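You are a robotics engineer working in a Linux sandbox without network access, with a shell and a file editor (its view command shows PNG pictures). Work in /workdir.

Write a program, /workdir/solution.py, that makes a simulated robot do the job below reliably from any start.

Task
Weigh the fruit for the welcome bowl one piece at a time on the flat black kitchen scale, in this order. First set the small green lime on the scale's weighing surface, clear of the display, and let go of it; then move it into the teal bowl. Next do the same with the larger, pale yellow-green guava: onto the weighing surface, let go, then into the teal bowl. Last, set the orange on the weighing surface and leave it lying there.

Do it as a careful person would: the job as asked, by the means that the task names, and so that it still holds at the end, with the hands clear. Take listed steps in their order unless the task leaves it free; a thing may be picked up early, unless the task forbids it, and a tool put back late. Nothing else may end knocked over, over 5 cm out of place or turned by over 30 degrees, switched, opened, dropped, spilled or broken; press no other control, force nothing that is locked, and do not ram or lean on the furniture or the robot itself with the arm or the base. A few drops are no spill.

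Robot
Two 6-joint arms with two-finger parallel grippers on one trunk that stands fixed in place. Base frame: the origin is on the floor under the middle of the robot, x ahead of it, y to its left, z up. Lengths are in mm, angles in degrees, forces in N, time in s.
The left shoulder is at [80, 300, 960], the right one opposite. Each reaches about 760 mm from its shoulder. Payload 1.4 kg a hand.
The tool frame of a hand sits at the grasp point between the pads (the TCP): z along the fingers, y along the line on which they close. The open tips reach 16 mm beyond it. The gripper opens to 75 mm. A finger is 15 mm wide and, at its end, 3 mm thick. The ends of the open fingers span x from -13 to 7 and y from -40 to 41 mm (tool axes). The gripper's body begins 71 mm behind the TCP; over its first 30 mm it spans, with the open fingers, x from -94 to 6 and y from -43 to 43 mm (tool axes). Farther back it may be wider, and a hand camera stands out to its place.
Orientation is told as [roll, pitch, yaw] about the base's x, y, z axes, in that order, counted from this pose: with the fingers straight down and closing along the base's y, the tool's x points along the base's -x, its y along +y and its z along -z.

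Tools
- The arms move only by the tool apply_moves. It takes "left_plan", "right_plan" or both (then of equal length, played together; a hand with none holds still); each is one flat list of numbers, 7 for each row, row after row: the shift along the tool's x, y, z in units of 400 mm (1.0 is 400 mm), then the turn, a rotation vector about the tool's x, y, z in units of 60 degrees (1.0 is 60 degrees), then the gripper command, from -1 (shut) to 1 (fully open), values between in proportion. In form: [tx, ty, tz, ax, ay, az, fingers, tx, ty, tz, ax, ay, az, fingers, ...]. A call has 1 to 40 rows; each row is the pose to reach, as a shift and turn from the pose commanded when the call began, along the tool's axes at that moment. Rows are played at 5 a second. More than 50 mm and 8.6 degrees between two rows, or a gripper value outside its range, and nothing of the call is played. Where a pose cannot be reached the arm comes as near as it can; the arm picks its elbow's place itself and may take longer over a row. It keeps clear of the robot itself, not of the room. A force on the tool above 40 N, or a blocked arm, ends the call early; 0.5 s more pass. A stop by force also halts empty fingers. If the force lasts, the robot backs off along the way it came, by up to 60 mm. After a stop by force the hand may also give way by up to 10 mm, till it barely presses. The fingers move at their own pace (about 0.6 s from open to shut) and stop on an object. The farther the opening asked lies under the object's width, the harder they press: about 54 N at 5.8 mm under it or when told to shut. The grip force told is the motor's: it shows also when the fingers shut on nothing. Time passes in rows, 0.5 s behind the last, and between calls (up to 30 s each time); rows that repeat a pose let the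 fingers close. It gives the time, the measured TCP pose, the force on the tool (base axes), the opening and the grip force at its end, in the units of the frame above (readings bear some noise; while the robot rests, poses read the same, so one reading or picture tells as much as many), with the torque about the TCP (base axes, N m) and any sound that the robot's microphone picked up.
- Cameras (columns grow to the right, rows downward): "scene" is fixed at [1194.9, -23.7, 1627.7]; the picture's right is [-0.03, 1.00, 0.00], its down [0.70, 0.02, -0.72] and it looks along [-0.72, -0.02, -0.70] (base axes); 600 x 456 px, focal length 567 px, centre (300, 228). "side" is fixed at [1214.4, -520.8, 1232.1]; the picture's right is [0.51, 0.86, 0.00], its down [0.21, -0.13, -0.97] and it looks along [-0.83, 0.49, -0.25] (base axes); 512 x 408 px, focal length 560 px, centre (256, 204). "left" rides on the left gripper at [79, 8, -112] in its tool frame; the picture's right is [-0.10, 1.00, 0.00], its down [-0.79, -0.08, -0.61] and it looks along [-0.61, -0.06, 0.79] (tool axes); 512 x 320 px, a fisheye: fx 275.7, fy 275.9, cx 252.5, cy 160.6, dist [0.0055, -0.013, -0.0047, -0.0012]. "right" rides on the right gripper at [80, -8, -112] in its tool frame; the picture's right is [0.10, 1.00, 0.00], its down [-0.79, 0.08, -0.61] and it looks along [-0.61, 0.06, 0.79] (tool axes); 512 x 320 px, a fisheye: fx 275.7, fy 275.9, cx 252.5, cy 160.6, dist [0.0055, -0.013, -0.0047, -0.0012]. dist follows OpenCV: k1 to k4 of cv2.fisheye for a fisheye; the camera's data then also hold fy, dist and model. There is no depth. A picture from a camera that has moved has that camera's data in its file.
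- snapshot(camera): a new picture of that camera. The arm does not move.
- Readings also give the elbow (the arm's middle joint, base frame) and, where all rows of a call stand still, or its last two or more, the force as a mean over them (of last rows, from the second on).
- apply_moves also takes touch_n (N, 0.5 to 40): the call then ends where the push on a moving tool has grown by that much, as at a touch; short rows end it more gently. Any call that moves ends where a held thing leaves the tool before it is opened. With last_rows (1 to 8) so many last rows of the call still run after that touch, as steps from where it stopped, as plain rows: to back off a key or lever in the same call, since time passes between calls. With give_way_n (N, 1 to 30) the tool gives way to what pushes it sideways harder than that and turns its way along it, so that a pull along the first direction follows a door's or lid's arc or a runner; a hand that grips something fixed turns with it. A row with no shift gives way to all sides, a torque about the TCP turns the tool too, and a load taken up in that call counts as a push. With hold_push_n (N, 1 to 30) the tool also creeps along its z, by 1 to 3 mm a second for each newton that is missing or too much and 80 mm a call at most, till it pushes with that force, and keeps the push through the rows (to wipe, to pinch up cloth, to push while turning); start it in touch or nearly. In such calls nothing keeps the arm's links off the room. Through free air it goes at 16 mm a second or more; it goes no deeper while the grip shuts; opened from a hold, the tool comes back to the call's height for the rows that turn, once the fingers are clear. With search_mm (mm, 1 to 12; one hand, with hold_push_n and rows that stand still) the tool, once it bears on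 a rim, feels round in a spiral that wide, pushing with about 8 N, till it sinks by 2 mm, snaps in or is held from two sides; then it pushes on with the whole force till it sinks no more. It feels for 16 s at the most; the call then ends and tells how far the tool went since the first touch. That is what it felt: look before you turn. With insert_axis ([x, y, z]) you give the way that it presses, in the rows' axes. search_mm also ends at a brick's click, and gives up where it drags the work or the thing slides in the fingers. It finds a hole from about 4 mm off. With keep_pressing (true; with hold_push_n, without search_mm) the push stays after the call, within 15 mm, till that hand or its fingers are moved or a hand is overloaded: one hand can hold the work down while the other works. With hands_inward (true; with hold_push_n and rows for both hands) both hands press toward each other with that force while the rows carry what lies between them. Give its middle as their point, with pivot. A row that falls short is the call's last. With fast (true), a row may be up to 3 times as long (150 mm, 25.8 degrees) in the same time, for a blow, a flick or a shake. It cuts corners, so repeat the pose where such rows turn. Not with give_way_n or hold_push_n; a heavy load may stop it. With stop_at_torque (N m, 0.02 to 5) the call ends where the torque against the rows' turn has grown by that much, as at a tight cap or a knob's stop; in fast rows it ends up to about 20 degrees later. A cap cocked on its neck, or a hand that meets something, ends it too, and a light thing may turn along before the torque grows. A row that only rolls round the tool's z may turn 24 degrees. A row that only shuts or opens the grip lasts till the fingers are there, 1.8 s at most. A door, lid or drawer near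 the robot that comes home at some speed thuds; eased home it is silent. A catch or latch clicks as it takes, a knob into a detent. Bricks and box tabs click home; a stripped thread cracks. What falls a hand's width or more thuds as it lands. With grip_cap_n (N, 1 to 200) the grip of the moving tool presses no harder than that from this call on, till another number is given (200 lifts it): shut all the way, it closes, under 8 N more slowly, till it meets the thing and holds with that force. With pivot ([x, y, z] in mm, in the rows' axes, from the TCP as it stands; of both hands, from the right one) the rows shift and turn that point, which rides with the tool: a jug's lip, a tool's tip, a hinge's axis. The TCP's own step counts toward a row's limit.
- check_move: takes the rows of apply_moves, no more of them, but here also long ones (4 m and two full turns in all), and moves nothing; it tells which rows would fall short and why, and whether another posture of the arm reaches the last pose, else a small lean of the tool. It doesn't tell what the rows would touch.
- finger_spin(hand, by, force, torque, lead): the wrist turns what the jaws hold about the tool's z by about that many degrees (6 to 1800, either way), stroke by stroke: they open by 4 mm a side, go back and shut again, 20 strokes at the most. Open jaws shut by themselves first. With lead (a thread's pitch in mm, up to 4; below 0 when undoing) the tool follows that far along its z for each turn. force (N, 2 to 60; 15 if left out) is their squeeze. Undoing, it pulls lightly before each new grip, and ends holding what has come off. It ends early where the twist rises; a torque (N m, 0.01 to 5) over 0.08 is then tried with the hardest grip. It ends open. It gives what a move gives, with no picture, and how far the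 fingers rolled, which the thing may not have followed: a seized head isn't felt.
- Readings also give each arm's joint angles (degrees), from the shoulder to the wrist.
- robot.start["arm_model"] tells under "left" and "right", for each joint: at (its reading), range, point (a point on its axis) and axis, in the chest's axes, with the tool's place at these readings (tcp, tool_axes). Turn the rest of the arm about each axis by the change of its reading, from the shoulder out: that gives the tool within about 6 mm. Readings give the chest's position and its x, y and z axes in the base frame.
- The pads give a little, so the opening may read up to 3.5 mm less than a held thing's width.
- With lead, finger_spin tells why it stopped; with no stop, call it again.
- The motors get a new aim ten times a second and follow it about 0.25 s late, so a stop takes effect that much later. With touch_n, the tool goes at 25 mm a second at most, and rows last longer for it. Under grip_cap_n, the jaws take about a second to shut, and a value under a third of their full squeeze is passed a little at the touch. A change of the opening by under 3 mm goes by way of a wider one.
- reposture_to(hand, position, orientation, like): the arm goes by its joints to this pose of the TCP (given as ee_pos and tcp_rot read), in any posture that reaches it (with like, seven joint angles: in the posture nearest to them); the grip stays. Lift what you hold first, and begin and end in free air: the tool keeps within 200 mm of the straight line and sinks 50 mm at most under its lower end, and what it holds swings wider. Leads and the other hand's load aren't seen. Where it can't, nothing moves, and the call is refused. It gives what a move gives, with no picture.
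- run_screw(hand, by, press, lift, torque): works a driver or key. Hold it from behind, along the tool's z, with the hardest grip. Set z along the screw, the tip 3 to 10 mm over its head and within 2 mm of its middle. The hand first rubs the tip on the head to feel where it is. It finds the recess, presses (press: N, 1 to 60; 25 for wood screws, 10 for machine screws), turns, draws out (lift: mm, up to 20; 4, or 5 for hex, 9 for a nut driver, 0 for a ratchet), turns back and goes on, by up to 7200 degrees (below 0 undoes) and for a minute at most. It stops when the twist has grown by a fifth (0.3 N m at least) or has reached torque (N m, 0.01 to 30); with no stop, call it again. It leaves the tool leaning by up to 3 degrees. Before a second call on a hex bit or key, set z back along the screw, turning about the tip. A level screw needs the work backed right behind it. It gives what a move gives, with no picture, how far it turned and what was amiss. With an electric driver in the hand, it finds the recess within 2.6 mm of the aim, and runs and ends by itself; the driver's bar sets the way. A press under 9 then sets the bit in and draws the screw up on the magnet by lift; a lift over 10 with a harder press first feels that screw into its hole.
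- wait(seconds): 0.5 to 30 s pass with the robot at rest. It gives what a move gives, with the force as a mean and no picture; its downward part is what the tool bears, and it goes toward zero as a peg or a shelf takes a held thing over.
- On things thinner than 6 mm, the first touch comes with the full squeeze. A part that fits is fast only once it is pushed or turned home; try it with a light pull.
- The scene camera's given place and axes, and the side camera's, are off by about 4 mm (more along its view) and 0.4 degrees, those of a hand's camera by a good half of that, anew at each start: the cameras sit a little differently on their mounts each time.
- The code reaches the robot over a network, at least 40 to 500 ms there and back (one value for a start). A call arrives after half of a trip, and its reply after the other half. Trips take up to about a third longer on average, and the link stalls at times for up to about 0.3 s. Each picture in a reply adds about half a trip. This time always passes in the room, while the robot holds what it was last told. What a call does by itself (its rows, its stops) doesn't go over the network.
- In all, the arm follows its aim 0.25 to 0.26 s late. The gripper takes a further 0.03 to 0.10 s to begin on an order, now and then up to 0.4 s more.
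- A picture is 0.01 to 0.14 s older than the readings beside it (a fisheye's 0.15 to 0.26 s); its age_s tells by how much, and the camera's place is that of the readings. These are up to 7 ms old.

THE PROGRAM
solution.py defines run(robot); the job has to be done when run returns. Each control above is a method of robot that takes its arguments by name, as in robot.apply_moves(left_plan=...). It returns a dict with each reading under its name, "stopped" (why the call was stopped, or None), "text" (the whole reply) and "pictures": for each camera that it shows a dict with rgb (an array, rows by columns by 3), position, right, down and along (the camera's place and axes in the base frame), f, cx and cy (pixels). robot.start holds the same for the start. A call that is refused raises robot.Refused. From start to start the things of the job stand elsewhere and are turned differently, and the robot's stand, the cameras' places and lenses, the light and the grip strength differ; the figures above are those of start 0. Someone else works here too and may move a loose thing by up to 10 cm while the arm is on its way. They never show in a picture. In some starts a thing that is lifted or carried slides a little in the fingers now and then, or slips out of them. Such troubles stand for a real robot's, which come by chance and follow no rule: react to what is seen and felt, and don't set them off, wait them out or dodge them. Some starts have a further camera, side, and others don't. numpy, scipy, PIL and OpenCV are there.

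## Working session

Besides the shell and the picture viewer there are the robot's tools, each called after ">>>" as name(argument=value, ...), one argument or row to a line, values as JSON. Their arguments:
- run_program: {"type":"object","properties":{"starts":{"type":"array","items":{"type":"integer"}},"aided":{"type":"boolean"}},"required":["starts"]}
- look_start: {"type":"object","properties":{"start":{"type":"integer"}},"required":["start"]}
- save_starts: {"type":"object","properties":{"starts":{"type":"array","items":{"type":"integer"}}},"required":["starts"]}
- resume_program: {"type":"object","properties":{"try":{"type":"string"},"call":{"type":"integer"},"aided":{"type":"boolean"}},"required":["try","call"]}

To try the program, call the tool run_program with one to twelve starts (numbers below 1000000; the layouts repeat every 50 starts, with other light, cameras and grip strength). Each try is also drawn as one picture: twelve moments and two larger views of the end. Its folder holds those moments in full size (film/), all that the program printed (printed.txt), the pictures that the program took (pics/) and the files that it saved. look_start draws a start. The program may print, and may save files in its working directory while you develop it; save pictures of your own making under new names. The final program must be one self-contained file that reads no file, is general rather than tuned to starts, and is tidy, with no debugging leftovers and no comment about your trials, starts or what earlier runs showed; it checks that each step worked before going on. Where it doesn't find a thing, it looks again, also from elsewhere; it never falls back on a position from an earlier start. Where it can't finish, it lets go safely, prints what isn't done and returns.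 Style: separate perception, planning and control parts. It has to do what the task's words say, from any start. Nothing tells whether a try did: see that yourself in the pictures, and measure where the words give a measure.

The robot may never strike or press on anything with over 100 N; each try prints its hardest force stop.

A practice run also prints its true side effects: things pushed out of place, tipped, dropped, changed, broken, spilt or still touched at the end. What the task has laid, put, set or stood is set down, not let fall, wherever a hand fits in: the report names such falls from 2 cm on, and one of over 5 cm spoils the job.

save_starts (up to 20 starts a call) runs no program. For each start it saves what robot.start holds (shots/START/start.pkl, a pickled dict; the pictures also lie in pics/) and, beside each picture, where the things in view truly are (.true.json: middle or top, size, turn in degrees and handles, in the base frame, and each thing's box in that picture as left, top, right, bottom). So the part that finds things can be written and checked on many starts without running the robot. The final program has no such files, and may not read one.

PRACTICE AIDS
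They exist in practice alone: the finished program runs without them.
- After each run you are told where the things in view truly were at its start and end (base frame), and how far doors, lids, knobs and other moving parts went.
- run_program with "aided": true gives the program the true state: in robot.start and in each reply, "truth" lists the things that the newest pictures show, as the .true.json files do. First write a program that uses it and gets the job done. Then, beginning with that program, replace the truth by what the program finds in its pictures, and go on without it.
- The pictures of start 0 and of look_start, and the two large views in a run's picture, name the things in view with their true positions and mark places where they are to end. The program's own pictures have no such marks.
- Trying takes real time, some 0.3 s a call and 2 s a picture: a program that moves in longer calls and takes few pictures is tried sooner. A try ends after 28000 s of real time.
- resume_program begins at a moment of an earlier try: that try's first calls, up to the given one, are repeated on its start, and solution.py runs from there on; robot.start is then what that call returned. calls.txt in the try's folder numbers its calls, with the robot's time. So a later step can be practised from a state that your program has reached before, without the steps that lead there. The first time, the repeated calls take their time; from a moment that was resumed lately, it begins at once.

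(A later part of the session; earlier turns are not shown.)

View /workdir/view/b.png

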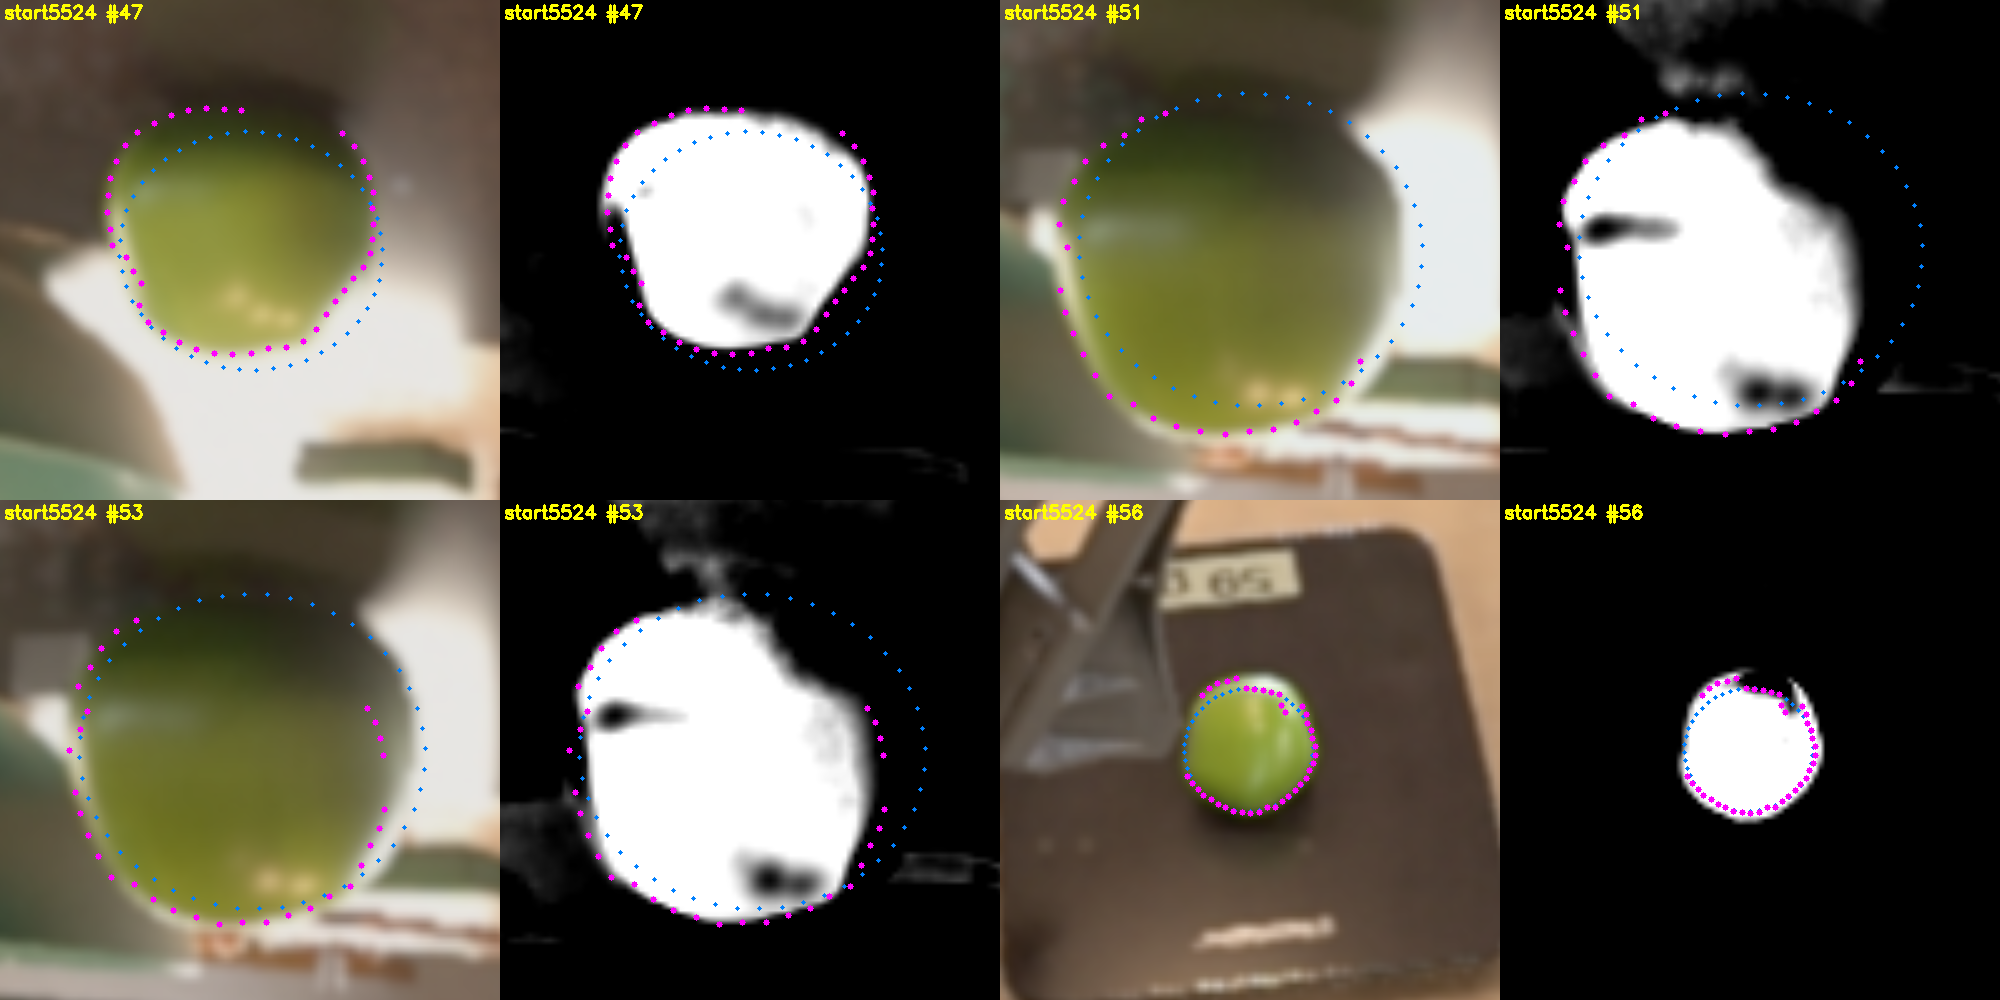

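View /workdir/view/a.png

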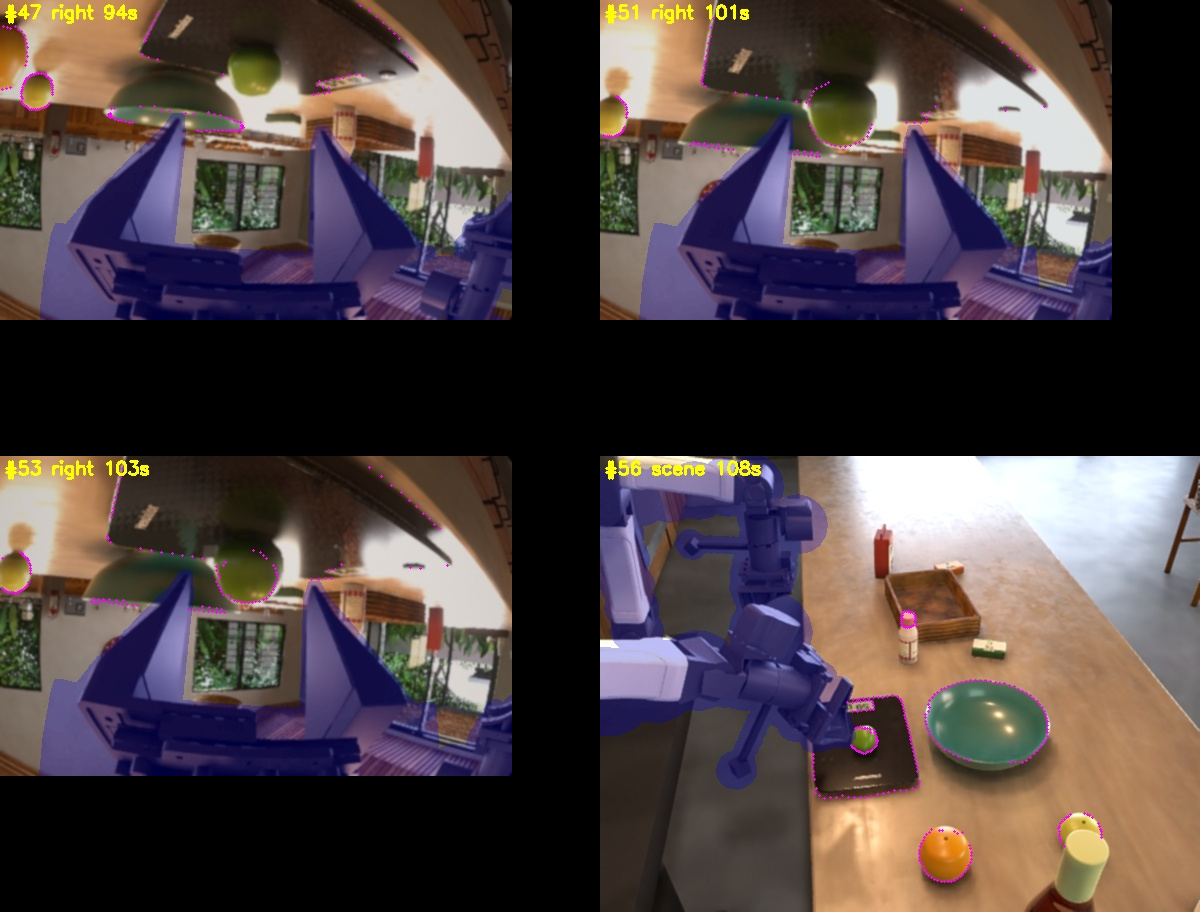

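```bash
cd /workdir && ls && cat build.sh && wc -l parts/*.py && cat parts/p0_head.py parts/p1_geom.py
```

```text
__pycache__
base.pkl
bench.py
bench2.py
bench3.py
build.sh
calib.pkl
calib.py
calib2.py
calib3.py
cases.pkl
chain.py
colstat.py
crop.py
crop2.py
data.py
debug_tail.py
inject_tail.py
jfit.py
keep_013.py
keep_018.py
kin_explore.py
lg.sh
lib0.py
lib1.py
load.py
mock.py
new.pkl
o1.txt
o2.txt
parts
parts_013
parts_018
pics
posefit.pkl
posefit.py
rel.py
replay.py
runs
scan.py
shots
solution.py
start0
summ.py
t1.py
t2.py
t3.py
t4.py
t5.py
t_bind.py
t_close.py
t_dbg.py
t_dbg2.py
t_fing.py
t_fixed.py
t_hand.py
t_maps.py
t_plan.py
t_plan2.py
t_plan3.py
tmpl.py
tools_sheet.py
view
viz.py
vs.py
#!/bin/bash
# build.sh [final]
cd /workdir
python - "$@" <<'P'
import glob,sys
s='\n\n'.join(open(f).read().rstrip('\n')+'\n' for f in sorted(glob.glob('parts/p*.py')))
if sys.argv[1:]!=['final']: s+=open('debug_tail.py').read()
for extra in sys.argv[1:]:
    if extra.endswith('.py'): s+=open(extra).read()
compile(s,'solution.py','exec');open('solution.py','w').write(s);print(len(s.split('\n')),'lines')
P
   69 parts/p0_head.py
  184 parts/p1_geom.py
  289 parts/p2_view.py
  337 parts/p3_belief.py
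  340 parts/p4_plan.py
  449 parts/p5_control.py
 1668 total
"""Weigh the lime and the guava and put them into the bowl, then leave the orange on the scale.

Perception fits the outlines of the things to the pictures and feeds one filter, which holds the
places of the things together with the errors of the cameras and of the arms' joints.
Planning searches hand poses and paths that are within reach and clear of everything known.
Control plays them on the soft arms, corrects them by eye and checks every step.

Lengths are in mm and angles in radians, in the base frame, unless a name says otherwise.
"""
from contextlib import suppress
from dataclasses import dataclass, replace

import cv2
import numpy as np
from scipy.ndimage import map_coordinates
from scipy.spatial.transform import Rotation

DEG = np.pi / 180
UP = np.array([0.0, 0.0, 1.0])
SIDES = ("left", "right")

# The workplace and the sizes of the things in it.
COUNTER_Z = 875.0
COUNTER_FRONT = 380.0
WORK_X = (COUNTER_FRONT, 980.0)
WORK_Y = (-560.0, 560.0)
SCALE_HALF = np.array([85.0, 110.0])     # the scale's own y points to the end with the display
SCALE_HEIGHT = 18.0
PAN_CENTRE = np.array([0.0, -18.0])
PAN_HALF = np.array([73.0, 70.0])
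DISPLAY_CENTRE = np.array([0.0, 86.0])
DISPLAY_HALF = np.array([29.0, 12.5])
BOWL_RIM = np.array([105.0, 100.0])
BOWL_HEIGHT = 62.0
BOWL_INSIDE = 82.0                       # a fruit whose middle is within this radius is in the bowl
BOWL_PROFILE = np.array([[0, 5], [38, 5.5], [52, 8], [64, 13], [80, 25], [92, 43], [100, 62.0]])
BOWL_OUTSIDE = np.array([[105, 62], [97, 41], [84, 21], [66, 8], [45, 0], [0, 0.0]])
BOTTLE_RADIUS = 19.0
BOTTLE_HEIGHT = 110.0
CAP_RADIUS = 15.0                        # the bottle is found by its pink cap, taken as a ball
CAP_HEIGHT = 99.0


@dataclass(frozen=True)
class Fruit:
    radius: float        # across
    squash: float        # upright radius as a share of that
    height: float        # of its middle over what it lies on
    roundness: float     # how far its outline may be from that shape
    hues: tuple
    saturation: float    # the least
    squeeze: float       # N: holds it without bruising it


FRUITS = {"lime": Fruit(21.6, 0.91, 18.5, 1.6, (61, 92), 0.5, 7.5),
          "guava": Fruit(29.1, 1.0, 28.7, 0.5, (39, 63), 0.46, 6.5),
          "orange": Fruit(35.6, 0.97, 34.5, 0.4, (24, 43), 0.7, 11.0)}
FULL_OPENING = 75.0
FINGERTIP = 16.0                         # beyond the TCP


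class Setback(Exception):
    """Something went otherwise than planned; the step is begun anew."""


class Unfinished(Exception):
    """A step that can't be done."""


# ======================================================================================
# Geometry of the robot and the things
# ======================================================================================

def unit(v):
    return v / np.linalg.norm(v, axis=-1, keepdims=True)


def turn(axis, angle):
    """Rotation matrices about the x, y or z axis (0, 1, 2) for any array of angles."""
    angle = np.asarray(angle, float)
    i, j = (axis + 1) % 3, (axis + 2) % 3
    out = np.zeros(angle.shape + (3, 3))
    out[..., axis, axis] = 1
    out[..., i, i] = out[..., j, j] = np.cos(angle)
    out[..., j, i] = np.sin(angle)
    out[..., i, j] = -np.sin(angle)
    return out


def ramp(x, zero, one):
    return np.clip((x - zero) / (one - zero), 0, 1)


def ease(t):
    return t * t * (3 - 2 * t)


def spin(vector):
    return Rotation.from_rotvec(vector).as_matrix()


def angle_between(axes, other):
    return np.arccos(np.clip(((axes * other).sum((-1, -2)) - 1) / 2, -1, 1))


def act(axes, vector):
    return (axes @ np.asarray(vector, float)[..., None])[..., 0]


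FINGERS_DOWN = turn(1, np.pi)


def hand_axes(heading, tilt, roll):
    """Tool axes with the fingers leaning by tilt from straight down toward the heading."""
    return turn(2, heading) @ turn(1, np.pi - tilt) @ turn(2, roll)


def read_pose(reply, side):
    axes = Rotation.from_euler("xyz", reply[side + "_tcp_rot"], degrees=True).as_matrix() @ FINGERS_DOWN
    return np.array(reply[side + "_ee_pos"], float), axes


class Kinematics:
    """One arm. Joint vectors are (swing, shoulder, elbow, pitch, yaw, roll), alike for both arms."""

    def __init__(self, start, side):
        model = start["arm_model"][side]
        used = [0, 1, 3, 4, 5, 6]
        points = np.array(model["point"])[used] + start["chest position"]
        tool_axes = np.array(model["tool_axes"]).T
        mirror = -1 if side == "left" else 1
        self.side = side
        self.signs = np.array([mirror, 1, 1, 1, mirror, mirror])
        self.zero = np.array([0, 0, 0, 0, 90, 0])
        limits = (np.array(model["range"])[used].T - self.zero) * self.signs * DEG
        self.low, self.high = limits.min(0), limits.max(0)
        at = self.from_reading(model["at"])
        upper, fore = (turn(2, -at[0]) @ (points[k + 1] - points[k]) for k in (1, 2))
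        yaw_axis = np.array(model["axis"][5])
        wrist = points[4] + yaw_axis * ((points[5] - points[4]) @ yaw_axis)
        self.base = np.array([points[0, 0], points[0, 1], points[1, 2]])
        self.offset = np.linalg.norm(points[1] - self.base)
        self.lengths = np.linalg.norm([upper, fore, wrist - points[3]], axis=1)
        self.straight = at[1] + at[2] - np.arctan2(fore[0], fore[2])
        self.tool = tool_axes.T @ (np.array(model["tcp"]) + start["chest position"] - wrist)

    def from_reading(self, angles):
        return (np.array(angles, float)[[0, 1, 3, 4, 5, 6]] - self.zero) * self.signs * DEG

    def to_reading(self, q):
        return np.insert(q / self.signs / DEG + self.zero, 2, 0.0)

    def read(self, reply):
        """The motors' joint vector, refined by the finer reading of the TCP."""
        q = self.from_reading(reply[self.side + "_joint angles"])
        tcp = self.pose(q)[0]
        slopes = self.jacobian(q, tcp)[:3]
        return q + slopes.T @ np.linalg.solve(slopes @ slopes.T + 1e4 * np.eye(3), reply[self.side + "_ee_pos"] - tcp)

    def chain(self, q):
        """Shoulder, elbow, pitch joint, wrist and TCP, with the axes of the wrist link and the tool."""
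        plane = turn(2, q[..., 0])
        link = plane @ turn(1, q[..., 1] + q[..., 2] + q[..., 3])
        axes = link @ turn(0, q[..., 4]) @ turn(2, q[..., 5])
        shoulder = self.base + self.offset * plane[..., 0]
        elbow = shoulder + self.lengths[0] * (plane @ turn(1, q[..., 1]))[..., 2]
        pitch = elbow + self.lengths[1] * (plane @ turn(1, q[..., 1] + q[..., 2] - self.straight))[..., 2]
        wrist = pitch + self.lengths[2] * link[..., 2]
        return (shoulder, elbow, pitch, wrist, wrist + act(axes, self.tool)), link, axes

    def pose(self, q):
        points, _, axes = self.chain(q)
        return points[-1], axes

    def jacobian(self, q, point):
        """Shift of a point on the hand and turn of the hand for each joint, 6 x 6."""
        (shoulder, elbow, pitch, wrist, _), link, axes = self.chain(q)
        joint_axes = np.array([UP, link[:, 1], link[:, 1], link[:, 1], link[:, 0], axes[:, 2]])
        pivots = np.array([self.base, shoulder, elbow, pitch, wrist, wrist])
        return np.vstack([np.cross(joint_axes, point - pivots).T, joint_axes.T])

    def solve(self, position, axes):
        """Joint vectors with the elbow up; the arm is stretched toward a pose that is out of reach."""
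        wrist = position - act(axes, self.tool) - self.base
        swing = np.arctan2(wrist[..., 1], wrist[..., 0])
        local = turn(2, -swing) @ axes
        slope = np.arctan2(local[..., 0, 2], local[..., 2, 2]) % (2 * np.pi)
        yaw = -np.arcsin(np.clip(local[..., 1, 2], -1, 1))
        roll = np.arctan2(local[..., 1, 0], local[..., 1, 1])
        upper, fore, link = self.lengths
        out = np.hypot(wrist[..., 0], wrist[..., 1]) - self.offset - link * np.sin(slope)
        high = wrist[..., 2] - link * np.cos(slope)
        bend = np.arccos(np.clip((out ** 2 + high ** 2 - upper ** 2 - fore ** 2) / (2 * upper * fore), -1, 1))
        shoulder = np.arctan2(out, high) - np.arctan2(fore * np.sin(bend), upper + fore * np.cos(bend))
        elbow = bend + self.straight
        return np.stack([swing, shoulder, elbow, slope - shoulder - elbow, yaw, roll], -1)

    def azimuth(self, point):
        return np.arctan2(point[..., 1] - self.base[1], point[..., 0] - self.base[0])

    def radius(self, point):
        return np.hypot(point[..., 0] - self.base[0], point[..., 1] - self.base[1])

    def balls(self, q, opening):
        """Balls that cover the hand, its camera and the arm: centres, radii and which are fingers."""
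        (shoulder, elbow, pitch, wrist, tcp), link, axes = self.chain(q)
        hand, fingers = hand_balls(self.side, opening)
        centres = tcp[..., None, :] + hand[:, :3] @ np.swapaxes(axes, -1, -2)
        arm = [wrist - 70 * link[..., 0], pitch]
        arm += [a + (b - a) * t for a, b in ((pitch, elbow), (elbow, shoulder)) for t in (0.2, 0.4, 0.6, 0.8, 1.0)]
        radii = np.r_[hand[:, 3], 44, np.full(len(arm) - 1, 40.0)]
        return np.concatenate([centres, np.stack(arm, -2)], -2), radii, np.arange(len(radii)) < fingers


def hand_balls(side, opening):
    """Rows of x, y, z and radius in the tool frame, the fingers' first, and the count of those."""
    finger = np.array([[4, 1.5, 13, 3], [-7, 1.5, 13, 3], [4, 2, 0, 3], [-18, 2, 2, 3], [4, 4, -14, 4],
                       [-28, 4, -12, 4], [4, 6, -28, 6], [-18, 6, -28, 6], [-38, 6, -30, 6], [3, 9, -44, 9],
                       [-22, 9, -44, 9], [-48, 9, -46, 9]], float)
    root = np.array([[x, 10, -60, 11] for x in (2, -25, -52, -78)], float)
    sided = [(part + [0, opening / 2, 0, 0]) * [1, sign, 1, 1] for part in (finger, root) for sign in (1, -1)]
    body = [[x, y, -86, 17] for x in (-8, -44, -80) for y in (-30, 0, 30)]
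    body += [[3, y, -69, 9] for y in (-24, -8, 8, 24)] + [[-44, 0, z, 32] for z in (-115, -145, -175, -205)]
    lean = 1 if side == "left" else -1
    camera = [[x, lean * (x + 44) / 14, -124, 8] for x in (-4, 10, 24, 38, 52, 66)] + [[88, 9 * lean, -123, 19]]
    return np.vstack(sided + [body, camera]), 2 * len(finger)


def bowl_distances():
    """Distance from the bowl's wall for each mm of height (rows) and radius (columns)."""
    free = np.ones((300, 300), np.uint8)
    cv2.fillPoly(free, [np.vstack([BOWL_PROFILE, BOWL_OUTSIDE]).round().astype(np.int32)], 0)
    return cv2.distanceTransform(free, cv2.DIST_L2, cv2.DIST_MASK_PRECISE)


BOWL_DISTANCES = bowl_distances()


def height_in_bowl(name, across):
    """Height over the counter of a fruit's middle when it touches the bowl this far from the bowl's axis."""
    fruit, gaps = FRUITS[name], np.linspace(-0.95, 0.95, 39)
    wall = np.interp(np.abs(np.asarray(across)[..., None] + gaps * fruit.radius), *BOWL_PROFILE.T)
    return (wall + fruit.height * np.sqrt(1 - gaps ** 2)).max(-1)


def distance_to(name, points):
    """Distance from the bowl, the bottle or a fruit, for points counted from its origin."""
    across, over = np.hypot(points[..., 0], points[..., 1]), points[..., 2]
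    if name == "bowl":
        return BOWL_DISTANCES[tuple(np.clip(v + 0.5, 0, 299).astype(int) for v in (over, across))]
    if name == "bottle":
        return np.hypot(np.maximum(across - BOTTLE_RADIUS, 0), np.maximum(over - BOTTLE_HEIGHT, 0))
    return np.hypot(across, over) - FRUITS[name].radius
```

```bash
cd /workdir && cat parts/p2_view.py
```

```text
# ======================================================================================
# Perception: pictures and outlines
# ======================================================================================

class View:
    """A picture with its lens, the camera's pose and how much each pixel is like each thing."""

    COUNTER_COLOUR = np.array([0.72, 0.536, 0.374])

    def __init__(self, name, picture):
        self.name = name
        self.raw = picture["rgb"].astype(np.float32) / 255
        self.size = np.array(self.raw.shape[1::-1])
        self.f = float(picture["f"])
        self.focal = np.array([self.f, picture.get("fy", self.f)])
        self.centre = np.array([picture["cx"], picture["cy"]]) - 0.5
        self.dist = picture["dist"] if picture.get("model") == "fisheye" else None
        self.position = np.array(picture["position"], float)
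        self.axes = Rotation.from_matrix(np.array([picture[k] for k in ("right", "down", "along")]).T).as_matrix()
        self.given = self.position, self.axes
        self.hidden = np.zeros(self.raw.shape[:2], np.uint8)
        self.screens = {}    # places of things that may stand before others

    def stretch(self, angle):
        return 1 + sum(k * angle ** (2 * i + 2) for i, k in enumerate(self.dist))

    def project(self, points):
        local = (points - self.position) @ self.axes
        if self.dist is None:
            flat = local[..., :2] / np.maximum(local[..., 2:], 1e-6)
        else:
            across = np.linalg.norm(local[..., :2], axis=-1, keepdims=True) + 1e-9
            angle = np.arctan2(across, local[..., 2:])
            flat = local[..., :2] / across * angle * self.stretch(np.minimum(angle, 1.3))
        return self.centre + self.focal * flat

    def rays(self, pixels):
        flat = (np.asarray(pixels, float) - self.centre) / self.focal
        bent = np.linalg.norm(flat, axis=-1, keepdims=True) + 1e-9
        angle = np.arctan(bent)
        for _ in range(0 if self.dist is None else 8):
            angle = bent / self.stretch(angle)
        return np.concatenate([flat / bent * np.sin(angle), np.cos(angle)], -1) @ self.axes.T

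    def sample(self, image, pixels):
        return map_coordinates(image, np.moveaxis(pixels, -1, 0)[::-1], order=1, mode="nearest")

    def shows(self, pixels):
        inside = ((pixels > 2) & (pixels < self.size - 3)).all(-1)
        return inside & (self.sample(self.hidden, pixels) == 0)

    def screened(self, points, kind):
        """Which points of a thing lie behind other things."""
        toward = self.position - points
        distance = np.linalg.norm(toward, axis=-1, keepdims=True)
        lines = points + np.minimum(np.arange(14, 300, 3.0)[:, None, None], distance - 30) / distance * toward
        behind = np.full(len(points), False)
        for name, place in self.screens.items():
            if name != kind:
                behind |= distance_to(name, lines - place).min(0) < 2
        return behind

    def hide(self, centres, radii, slack):
        """Mark the pixels that these balls may cover."""
        for centre, radius in zip(centres, radii):
            if (centre - self.position) @ self.axes[:, 2] > 1.5 * radius:
                pixels = self.project(ball_outline(centre, self.position, radius + slack, 16))
                cv2.fillConvexPoly(self.hidden, np.clip(pixels, -2000, 2000).astype(np.int32), 1)

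    def balance(self, gains):
        """Even out colour cast and exposure by the counter, and grade the pixels. Gives the gains."""
        grid = np.array([[x, y, COUNTER_Z] for x in range(420, 900, 12) for y in range(-450, 450, 12)])
        pixels = self.project(grid)
        pixels = pixels[self.shows(pixels) & (unit(grid - self.position)[:, 2] < -0.35)].astype(int)
        wood = self.raw[pixels[:, 1], pixels[:, 0]]
        red, green, blue = (wood * gains).T
        wood = wood[(red > 1.1 * green) & (green > 0.2) & (blue > 0.42 * green)]
        if len(wood) > 60:
            unclipped = wood[wood[:, 0] <= max(0.98, np.percentile(wood[:, 0], 10))]
            gains = self.COUNTER_COLOUR / (np.median(unclipped / unclipped[:, 1:2], 0) * np.median(wood[:, 1]))
        self.rgb = self.raw * np.float32(gains)
        if gains[0] < 0.85 * gains[1]:
            clipped = self.raw[..., 0] > 0.97
            self.rgb[..., 0] = np.maximum(self.rgb[..., 0], clipped * self.rgb[..., 1] / 0.76)
        self.rgb = cv2.GaussianBlur(self.rgb, (0, 0), 0.7)
        hue, sat, val = cv2.split(cv2.cvtColor(self.rgb, cv2.COLOR_RGB2HSV))
        hue = (hue + 60) % 360 - 60
        dark = ramp(val, 0.48, 0.3) * ramp(sat, 0.75, 0.62)
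        self.like = {
            "orange": ramp(sat, 0.56, 0.72) * ramp(hue, 18, 24) * ramp(hue, 48, 43) * ramp(val, 0.2, 0.35),
            "guava": ramp(sat, 0.3, 0.45) * ramp(hue, 33, 41) * ramp(hue, 70, 64) * ramp(val, 0.2, 0.3),
            "lime": ramp(sat - 0.2 * ramp(val, 0.2, 0.08), 0.35, 0.52) * ramp(hue, 42, 58) * ramp(hue, 108, 95)
            * ramp(val, 0.02, 0.05),
            "bowl": ramp(sat, 0.06, 0.14) * ramp(sat, 0.62, 0.5) * ramp(hue, 45, 80) * ramp(hue, 200, 185)
            * ramp(val, 0.1, 0.18),
            "scale": dark * ramp(hue, 75, 55),
            "display": ramp(val, 0.28, 0.48),
            "bottle": ramp(hue, 21, 13) * ramp(hue, -30, -20) * ramp(sat, 0.15, 0.28) * ramp(sat, 0.76, 0.66)
            * ramp(val, 0.35, 0.48),
            "fingers": np.maximum(ramp(val, 0.5, 0.3), ramp(sat, 0.4, 0.25) * ramp(val, 0.85, 0.7)),
        }
        self.hue, self.sat, self.val = hue, sat, val
        rays = self.rays(np.stack(np.meshgrid(*(np.arange(1, n, 4) for n in self.size)), -1))
        ahead = self.position[0] + rays[..., 0] * (COUNTER_Z - self.position[2]) / np.minimum(rays[..., 2], -0.01)
        self.before_counter = cv2.resize(np.float32(ahead < COUNTER_FRONT + 10), tuple(self.size)) > 0.5
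        return gains


def ball_outline(centre, eye, radius, count):
    """Points where lines from the eye touch a ball, counter-clockwise as the eye sees them."""
    distance = np.linalg.norm(eye - centre)
    to_eye = (eye - centre) / distance
    a = unit(np.cross([0.1, 0.2, 1.0], to_eye))
    angle = np.linspace(0, 2 * np.pi, count, endpoint=False)[:, None]
    lift = min(radius / distance, 0.95)
    circle = a * np.cos(angle) + np.cross(to_eye, a) * np.sin(angle)
    return centre + radius * (lift * to_eye + np.sqrt(1 - lift ** 2) * circle)


def along_polygon(corners, count):
    closed = np.vstack([corners, corners[:1]])
    run = np.r_[0, np.cumsum(np.linalg.norm(np.diff(closed, axis=0), axis=1))]
    steps = (np.arange(count) + 0.5) / count * run[-1]
    return np.stack([np.interp(steps, run, column) for column in closed.T], -1)


def rounded_box(half, corner, count):
    arcs = [(half - corner) * signs + corner * np.array([np.cos(a), np.sin(a)])
            for k, signs in enumerate([(1, 1), (-1, 1), (-1, -1), (1, -1)])
            for a in (k + np.linspace(0, 1, 6)) * np.pi / 2]
    return along_polygon(np.array(arcs), count)


@dataclass
class Outline:
    """Edge points of a thing in its own frame, with the thing on their left as the eye sees them."""
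    like: str
    points: np.ndarray
    tangents: np.ndarray
    tolerance: np.ndarray    # how far each may be from the true edge


def loop(like, points, tolerance):
    return Outline(like, points, np.roll(points, -1, 0) - np.roll(points, 1, 0), np.zeros(len(points)) + tolerance)


# Stretches of an open finger's outline as the hand's camera sees it, in the tool frame.
FINGER_EDGES = np.array([[[7.7, 40.3, 8.8], [8.5, 43.6, -13.2]], [[8.8, 45.4, -19.2], [11.3, 56.3, -52.2]],
                         [[-8.5, 37.15, 9.8], [-26.5, 37.55, -12.2]], [[-28.5, 37.7, -14.2], [-38.5, 38, -28.2]]])


def outlines(kind, eye):
    if kind in FRUITS:
        fruit = FRUITS[kind]
        squash = np.array([1, 1, fruit.squash])
        points = ball_outline(np.zeros(3), eye / squash, fruit.radius, 48) * squash
        level = points[:, 2] / fruit.radius
        glare_or_shade = 1.5 * ramp(level, 0.25, 0.6) + 2.5 * ramp(level, -0.6, -0.9)
        return [loop(kind, points, np.hypot(fruit.roundness, glare_or_shade))]
    if kind == "bottle":
        return [loop(kind, ball_outline(UP * CAP_HEIGHT, eye, CAP_RADIUS, 24), 2.0)]
    if kind == "bowl":
        angle = np.linspace(0, 2 * np.pi, 72, endpoint=False)
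        rim = np.c_[BOWL_RIM.mean() * np.cos(angle), BOWL_RIM.mean() * np.sin(angle), np.full(72, BOWL_HEIGHT - 0.5)]
        far = ((rim - eye) * rim)[:, :2].sum(1) > 0
        return [loop(kind, rim, np.where(far, 1.8, 9.0))]
    if kind == "scale":
        top = loop(kind, np.c_[rounded_box(SCALE_HALF - 0.5, 16, 80), np.full(80, SCALE_HEIGHT)], 0.7)
        near = ((eye - top.points) * np.cross(top.tangents, UP)).sum(1) > 0
        top.points[near, 2], top.tolerance[near] = SCALE_HEIGHT / 3, 4.0
        display = np.c_[rounded_box(DISPLAY_HALF, 0.5, 20) + DISPLAY_CENTRE, np.full(20, SCALE_HEIGHT)]
        return [top, loop("display", display, 1.5)]
    steps = np.linspace(0, 1, 8)[:, None, None]
    points = (FINGER_EDGES[:, 0] * (1 - steps) + FINGER_EDGES[:, 1] * steps).reshape(-1, 3)
    tangents = np.tile((FINGER_EDGES[:, 1] - FINGER_EDGES[:, 0]) * [[1], [1], [-1], [-1]], (8, 1)) * -1
    return [Outline(kind, np.vstack([points, points * [1, -1, 1]]), np.vstack([tangents, tangents * [-1, 1, -1]]),
                    np.full(2 * len(points), 0.3))]


@dataclass
class Sighting:
    """A thing as one picture shows it: planes through the camera that touch its outline."""
    kind: str
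    origin: np.ndarray       # where the outline alone puts it
    axes: np.ndarray
    points: np.ndarray       # in the thing's frame
    normals: np.ndarray      # in the camera's frame
    sigma: np.ndarray
    support: float           # share of the whole outline that was found
    agreement: float         # share of its visible part that was found


def find_edges(view, outline, origin, axes, reach):
    """Search across an outline for where the thing's colour ends."""
    to_points = origin + outline.points @ axes.T - view.position
    rays = unit(to_points)
    normals = unit(np.cross(rays, outline.tangents @ axes.T))
    steps = np.arange(-2 * reach - 6, 2 * reach + 7) / 2
    pixels = view.project(view.position + rays[:, None] + normals[:, None] * steps[:, None] / view.f)
    like = view.sample(view.like[outline.like], pixels)
    drop = (like[:, :-12] + like[:, 3:-9] - like[:, 9:-3] - like[:, 12:]) / 2
    colour = np.stack([view.sample(view.rgb[..., k], pixels) for k in range(3)], -1)
    contrast = np.linalg.norm(colour[:, 7:-5] - colour[:, 5:-7], axis=-1)
    score = np.maximum(drop, 0) * contrast / (1 + (steps[6:-6] / reach) ** 2)
    rows, best = np.arange(len(rays)), score[:, 1:-1].argmax(1) + 1
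    before, peak, after = (contrast[rows, best + k] for k in (-1, 0, 1))
    fine = np.clip((after - before) / np.maximum(2 * (2 * peak - before - after), 1e-4), -1.5, 1.5)
    offset = (steps[6:-6][best] + fine / 2) / view.f
    visible, found = np.full(len(rays), True), (drop[rows, best] > 0.3) & (peak > 0.012)
    if outline.like != "fingers":
        visible = view.shows(pixels[:, len(steps) // 2]) & ~view.screened(view.position + to_points, outline.like)
        found &= visible & view.shows(pixels[rows, best + 6])
    sigma = np.hypot(0.5 / view.f, outline.tolerance / np.linalg.norm(to_points, axis=1))
    return outline.points, unit(normals - offset[:, None] * rays), sigma, visible, found


def fit_outline(view, kind, origin, axes, reach, height_slack):
    """Slide a thing's outline onto its edges in the picture, from a rough pose. None if they aren't there."""
    tilt = 0.04 if kind in ("scale", "bowl") else 1e-4
    stiffness = 1 / np.array([60, 60, height_slack, tilt, tilt, 0.2 if kind == "scale" else 1e-4]) ** 2
    moved = np.zeros(6)
    for span in (reach, reach, (reach + 3) // 2, 4, 3):
        parts = [find_edges(view, outline, origin, axes, span)
                 for outline in outlines(kind, (view.position - origin) @ axes)]
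        points, normals, sigma, visible, found = (np.concatenate(column) for column in zip(*parts))
        if found.sum() < 8:
            return None
        arms = points @ axes.T
        distance = np.linalg.norm(origin + arms - view.position, axis=1)
        miss = (normals * (origin + arms - view.position)).sum(1) / distance
        slopes = np.c_[normals, np.cross(arms, normals)] / distance[:, None]
        step = np.zeros(6)
        for scale in np.geomspace(span, 1.5, 5):
            left = (miss + slopes @ step) / sigma
            weights = found / sigma ** 2 / (1 + (left / scale) ** 2) ** 2
            step = -np.linalg.solve(slopes.T * weights @ slopes + np.diag(stiffness),
                                    slopes.T * weights @ miss + stiffness * moved)
        moved += step
        origin, axes = origin + step[:3], spin(step[3:]) @ axes
    good = found & (np.abs(miss + slopes @ step) < 2.2 * sigma)
    if good.sum() < 8:
        return None
    return Sighting(kind, origin, axes, points[good], normals[good] @ view.axes, sigma[good], good.mean(),
                    good.sum() / visible.sum())


def colour_blobs(view, kind):
    """Direction and angular radius of the largest patches of a thing's colour."""
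    mask = ((view.like[kind] > 0.5) & (view.hidden == 0) & ~view.before_counter).astype(np.uint8)
    mask = cv2.morphologyEx(mask, cv2.MORPH_OPEN, np.ones((3, 3), np.uint8))
    contours = cv2.findContours(mask, cv2.RETR_EXTERNAL, cv2.CHAIN_APPROX_NONE)[0]
    contours = [c for c in sorted(contours, key=cv2.contourArea, reverse=True)[:25] if cv2.contourArea(c) > 15]
    for contour in contours:
        patch = cv2.drawContours(np.zeros_like(mask), [contour], 0, 1, -1)
        _, depth, _, deepest = cv2.minMaxLoc(cv2.distanceTransform(patch, cv2.DIST_L2, 5))
        hull = cv2.convexHull(contour)
        shapes = [along_polygon(hull[:, 0].astype(float), 32)]
        if cv2.contourArea(hull) > 4.2 * depth ** 2:
            shapes.append(deepest + rounded_box(np.full(2, depth), depth, 32))
        for rays in map(view.rays, shapes):
            middle = unit(rays.mean(0))
            yield middle, np.percentile(np.arccos(np.clip(rays @ middle, -1, 1)), 70) + 0.5 / view.f


def search_flat(view, kind):
    """Rough places and headings of the scale or the bowl, from a top view of the plane of its top."""
    cell = 5.0
    x, y = np.meshgrid(np.arange(WORK_X[0] - 20, WORK_X[1], cell), np.arange(*WORK_Y, cell), indexing="ij")
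    height = COUNTER_Z + (SCALE_HEIGHT if kind == "scale" else BOWL_HEIGHT)
    if view.position[2] < height + 25:
        return []
    pixels = view.project(np.stack([x, y, np.full_like(x, height)], -1))
    top = np.float32((2 * view.sample(view.like[kind], pixels) - 1) * (view.shows(pixels) & (x > COUNTER_FRONT)))
    offsets = np.stack(np.meshgrid(*[np.arange(-32, 33) * cell] * 2, indexing="ij"), -1)
    found = []
    for heading in np.arange(0, 360, 10) * DEG if kind == "scale" else [0.0]:
        local = offsets @ turn(2, heading)[:2, :2]
        if kind == "scale":
            outside = (np.abs(local) - SCALE_HALF).max(-1)
            display = (np.abs(local - DISPLAY_CENTRE) <= DISPLAY_HALF).all(-1)
        else:
            outside, display = np.linalg.norm(local, axis=-1) - BOWL_RIM.mean(), False
        kernel = np.float32(np.where(display, -3.0, (outside < 0) - 1.0 * ((outside > 0) & (outside < 25))))
        score = cv2.filter2D(top, -1, kernel / np.abs(kernel).sum(), borderType=cv2.BORDER_CONSTANT)
        at = np.unravel_index(score.argmax(), score.shape)
        found.append((score[at], np.array([x[at], y[at], COUNTER_Z]), heading))
    return [(place, heading) for score, place, heading in sorted(found, key=lambda c: -c[0])[:3] if score > 0.25]
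```

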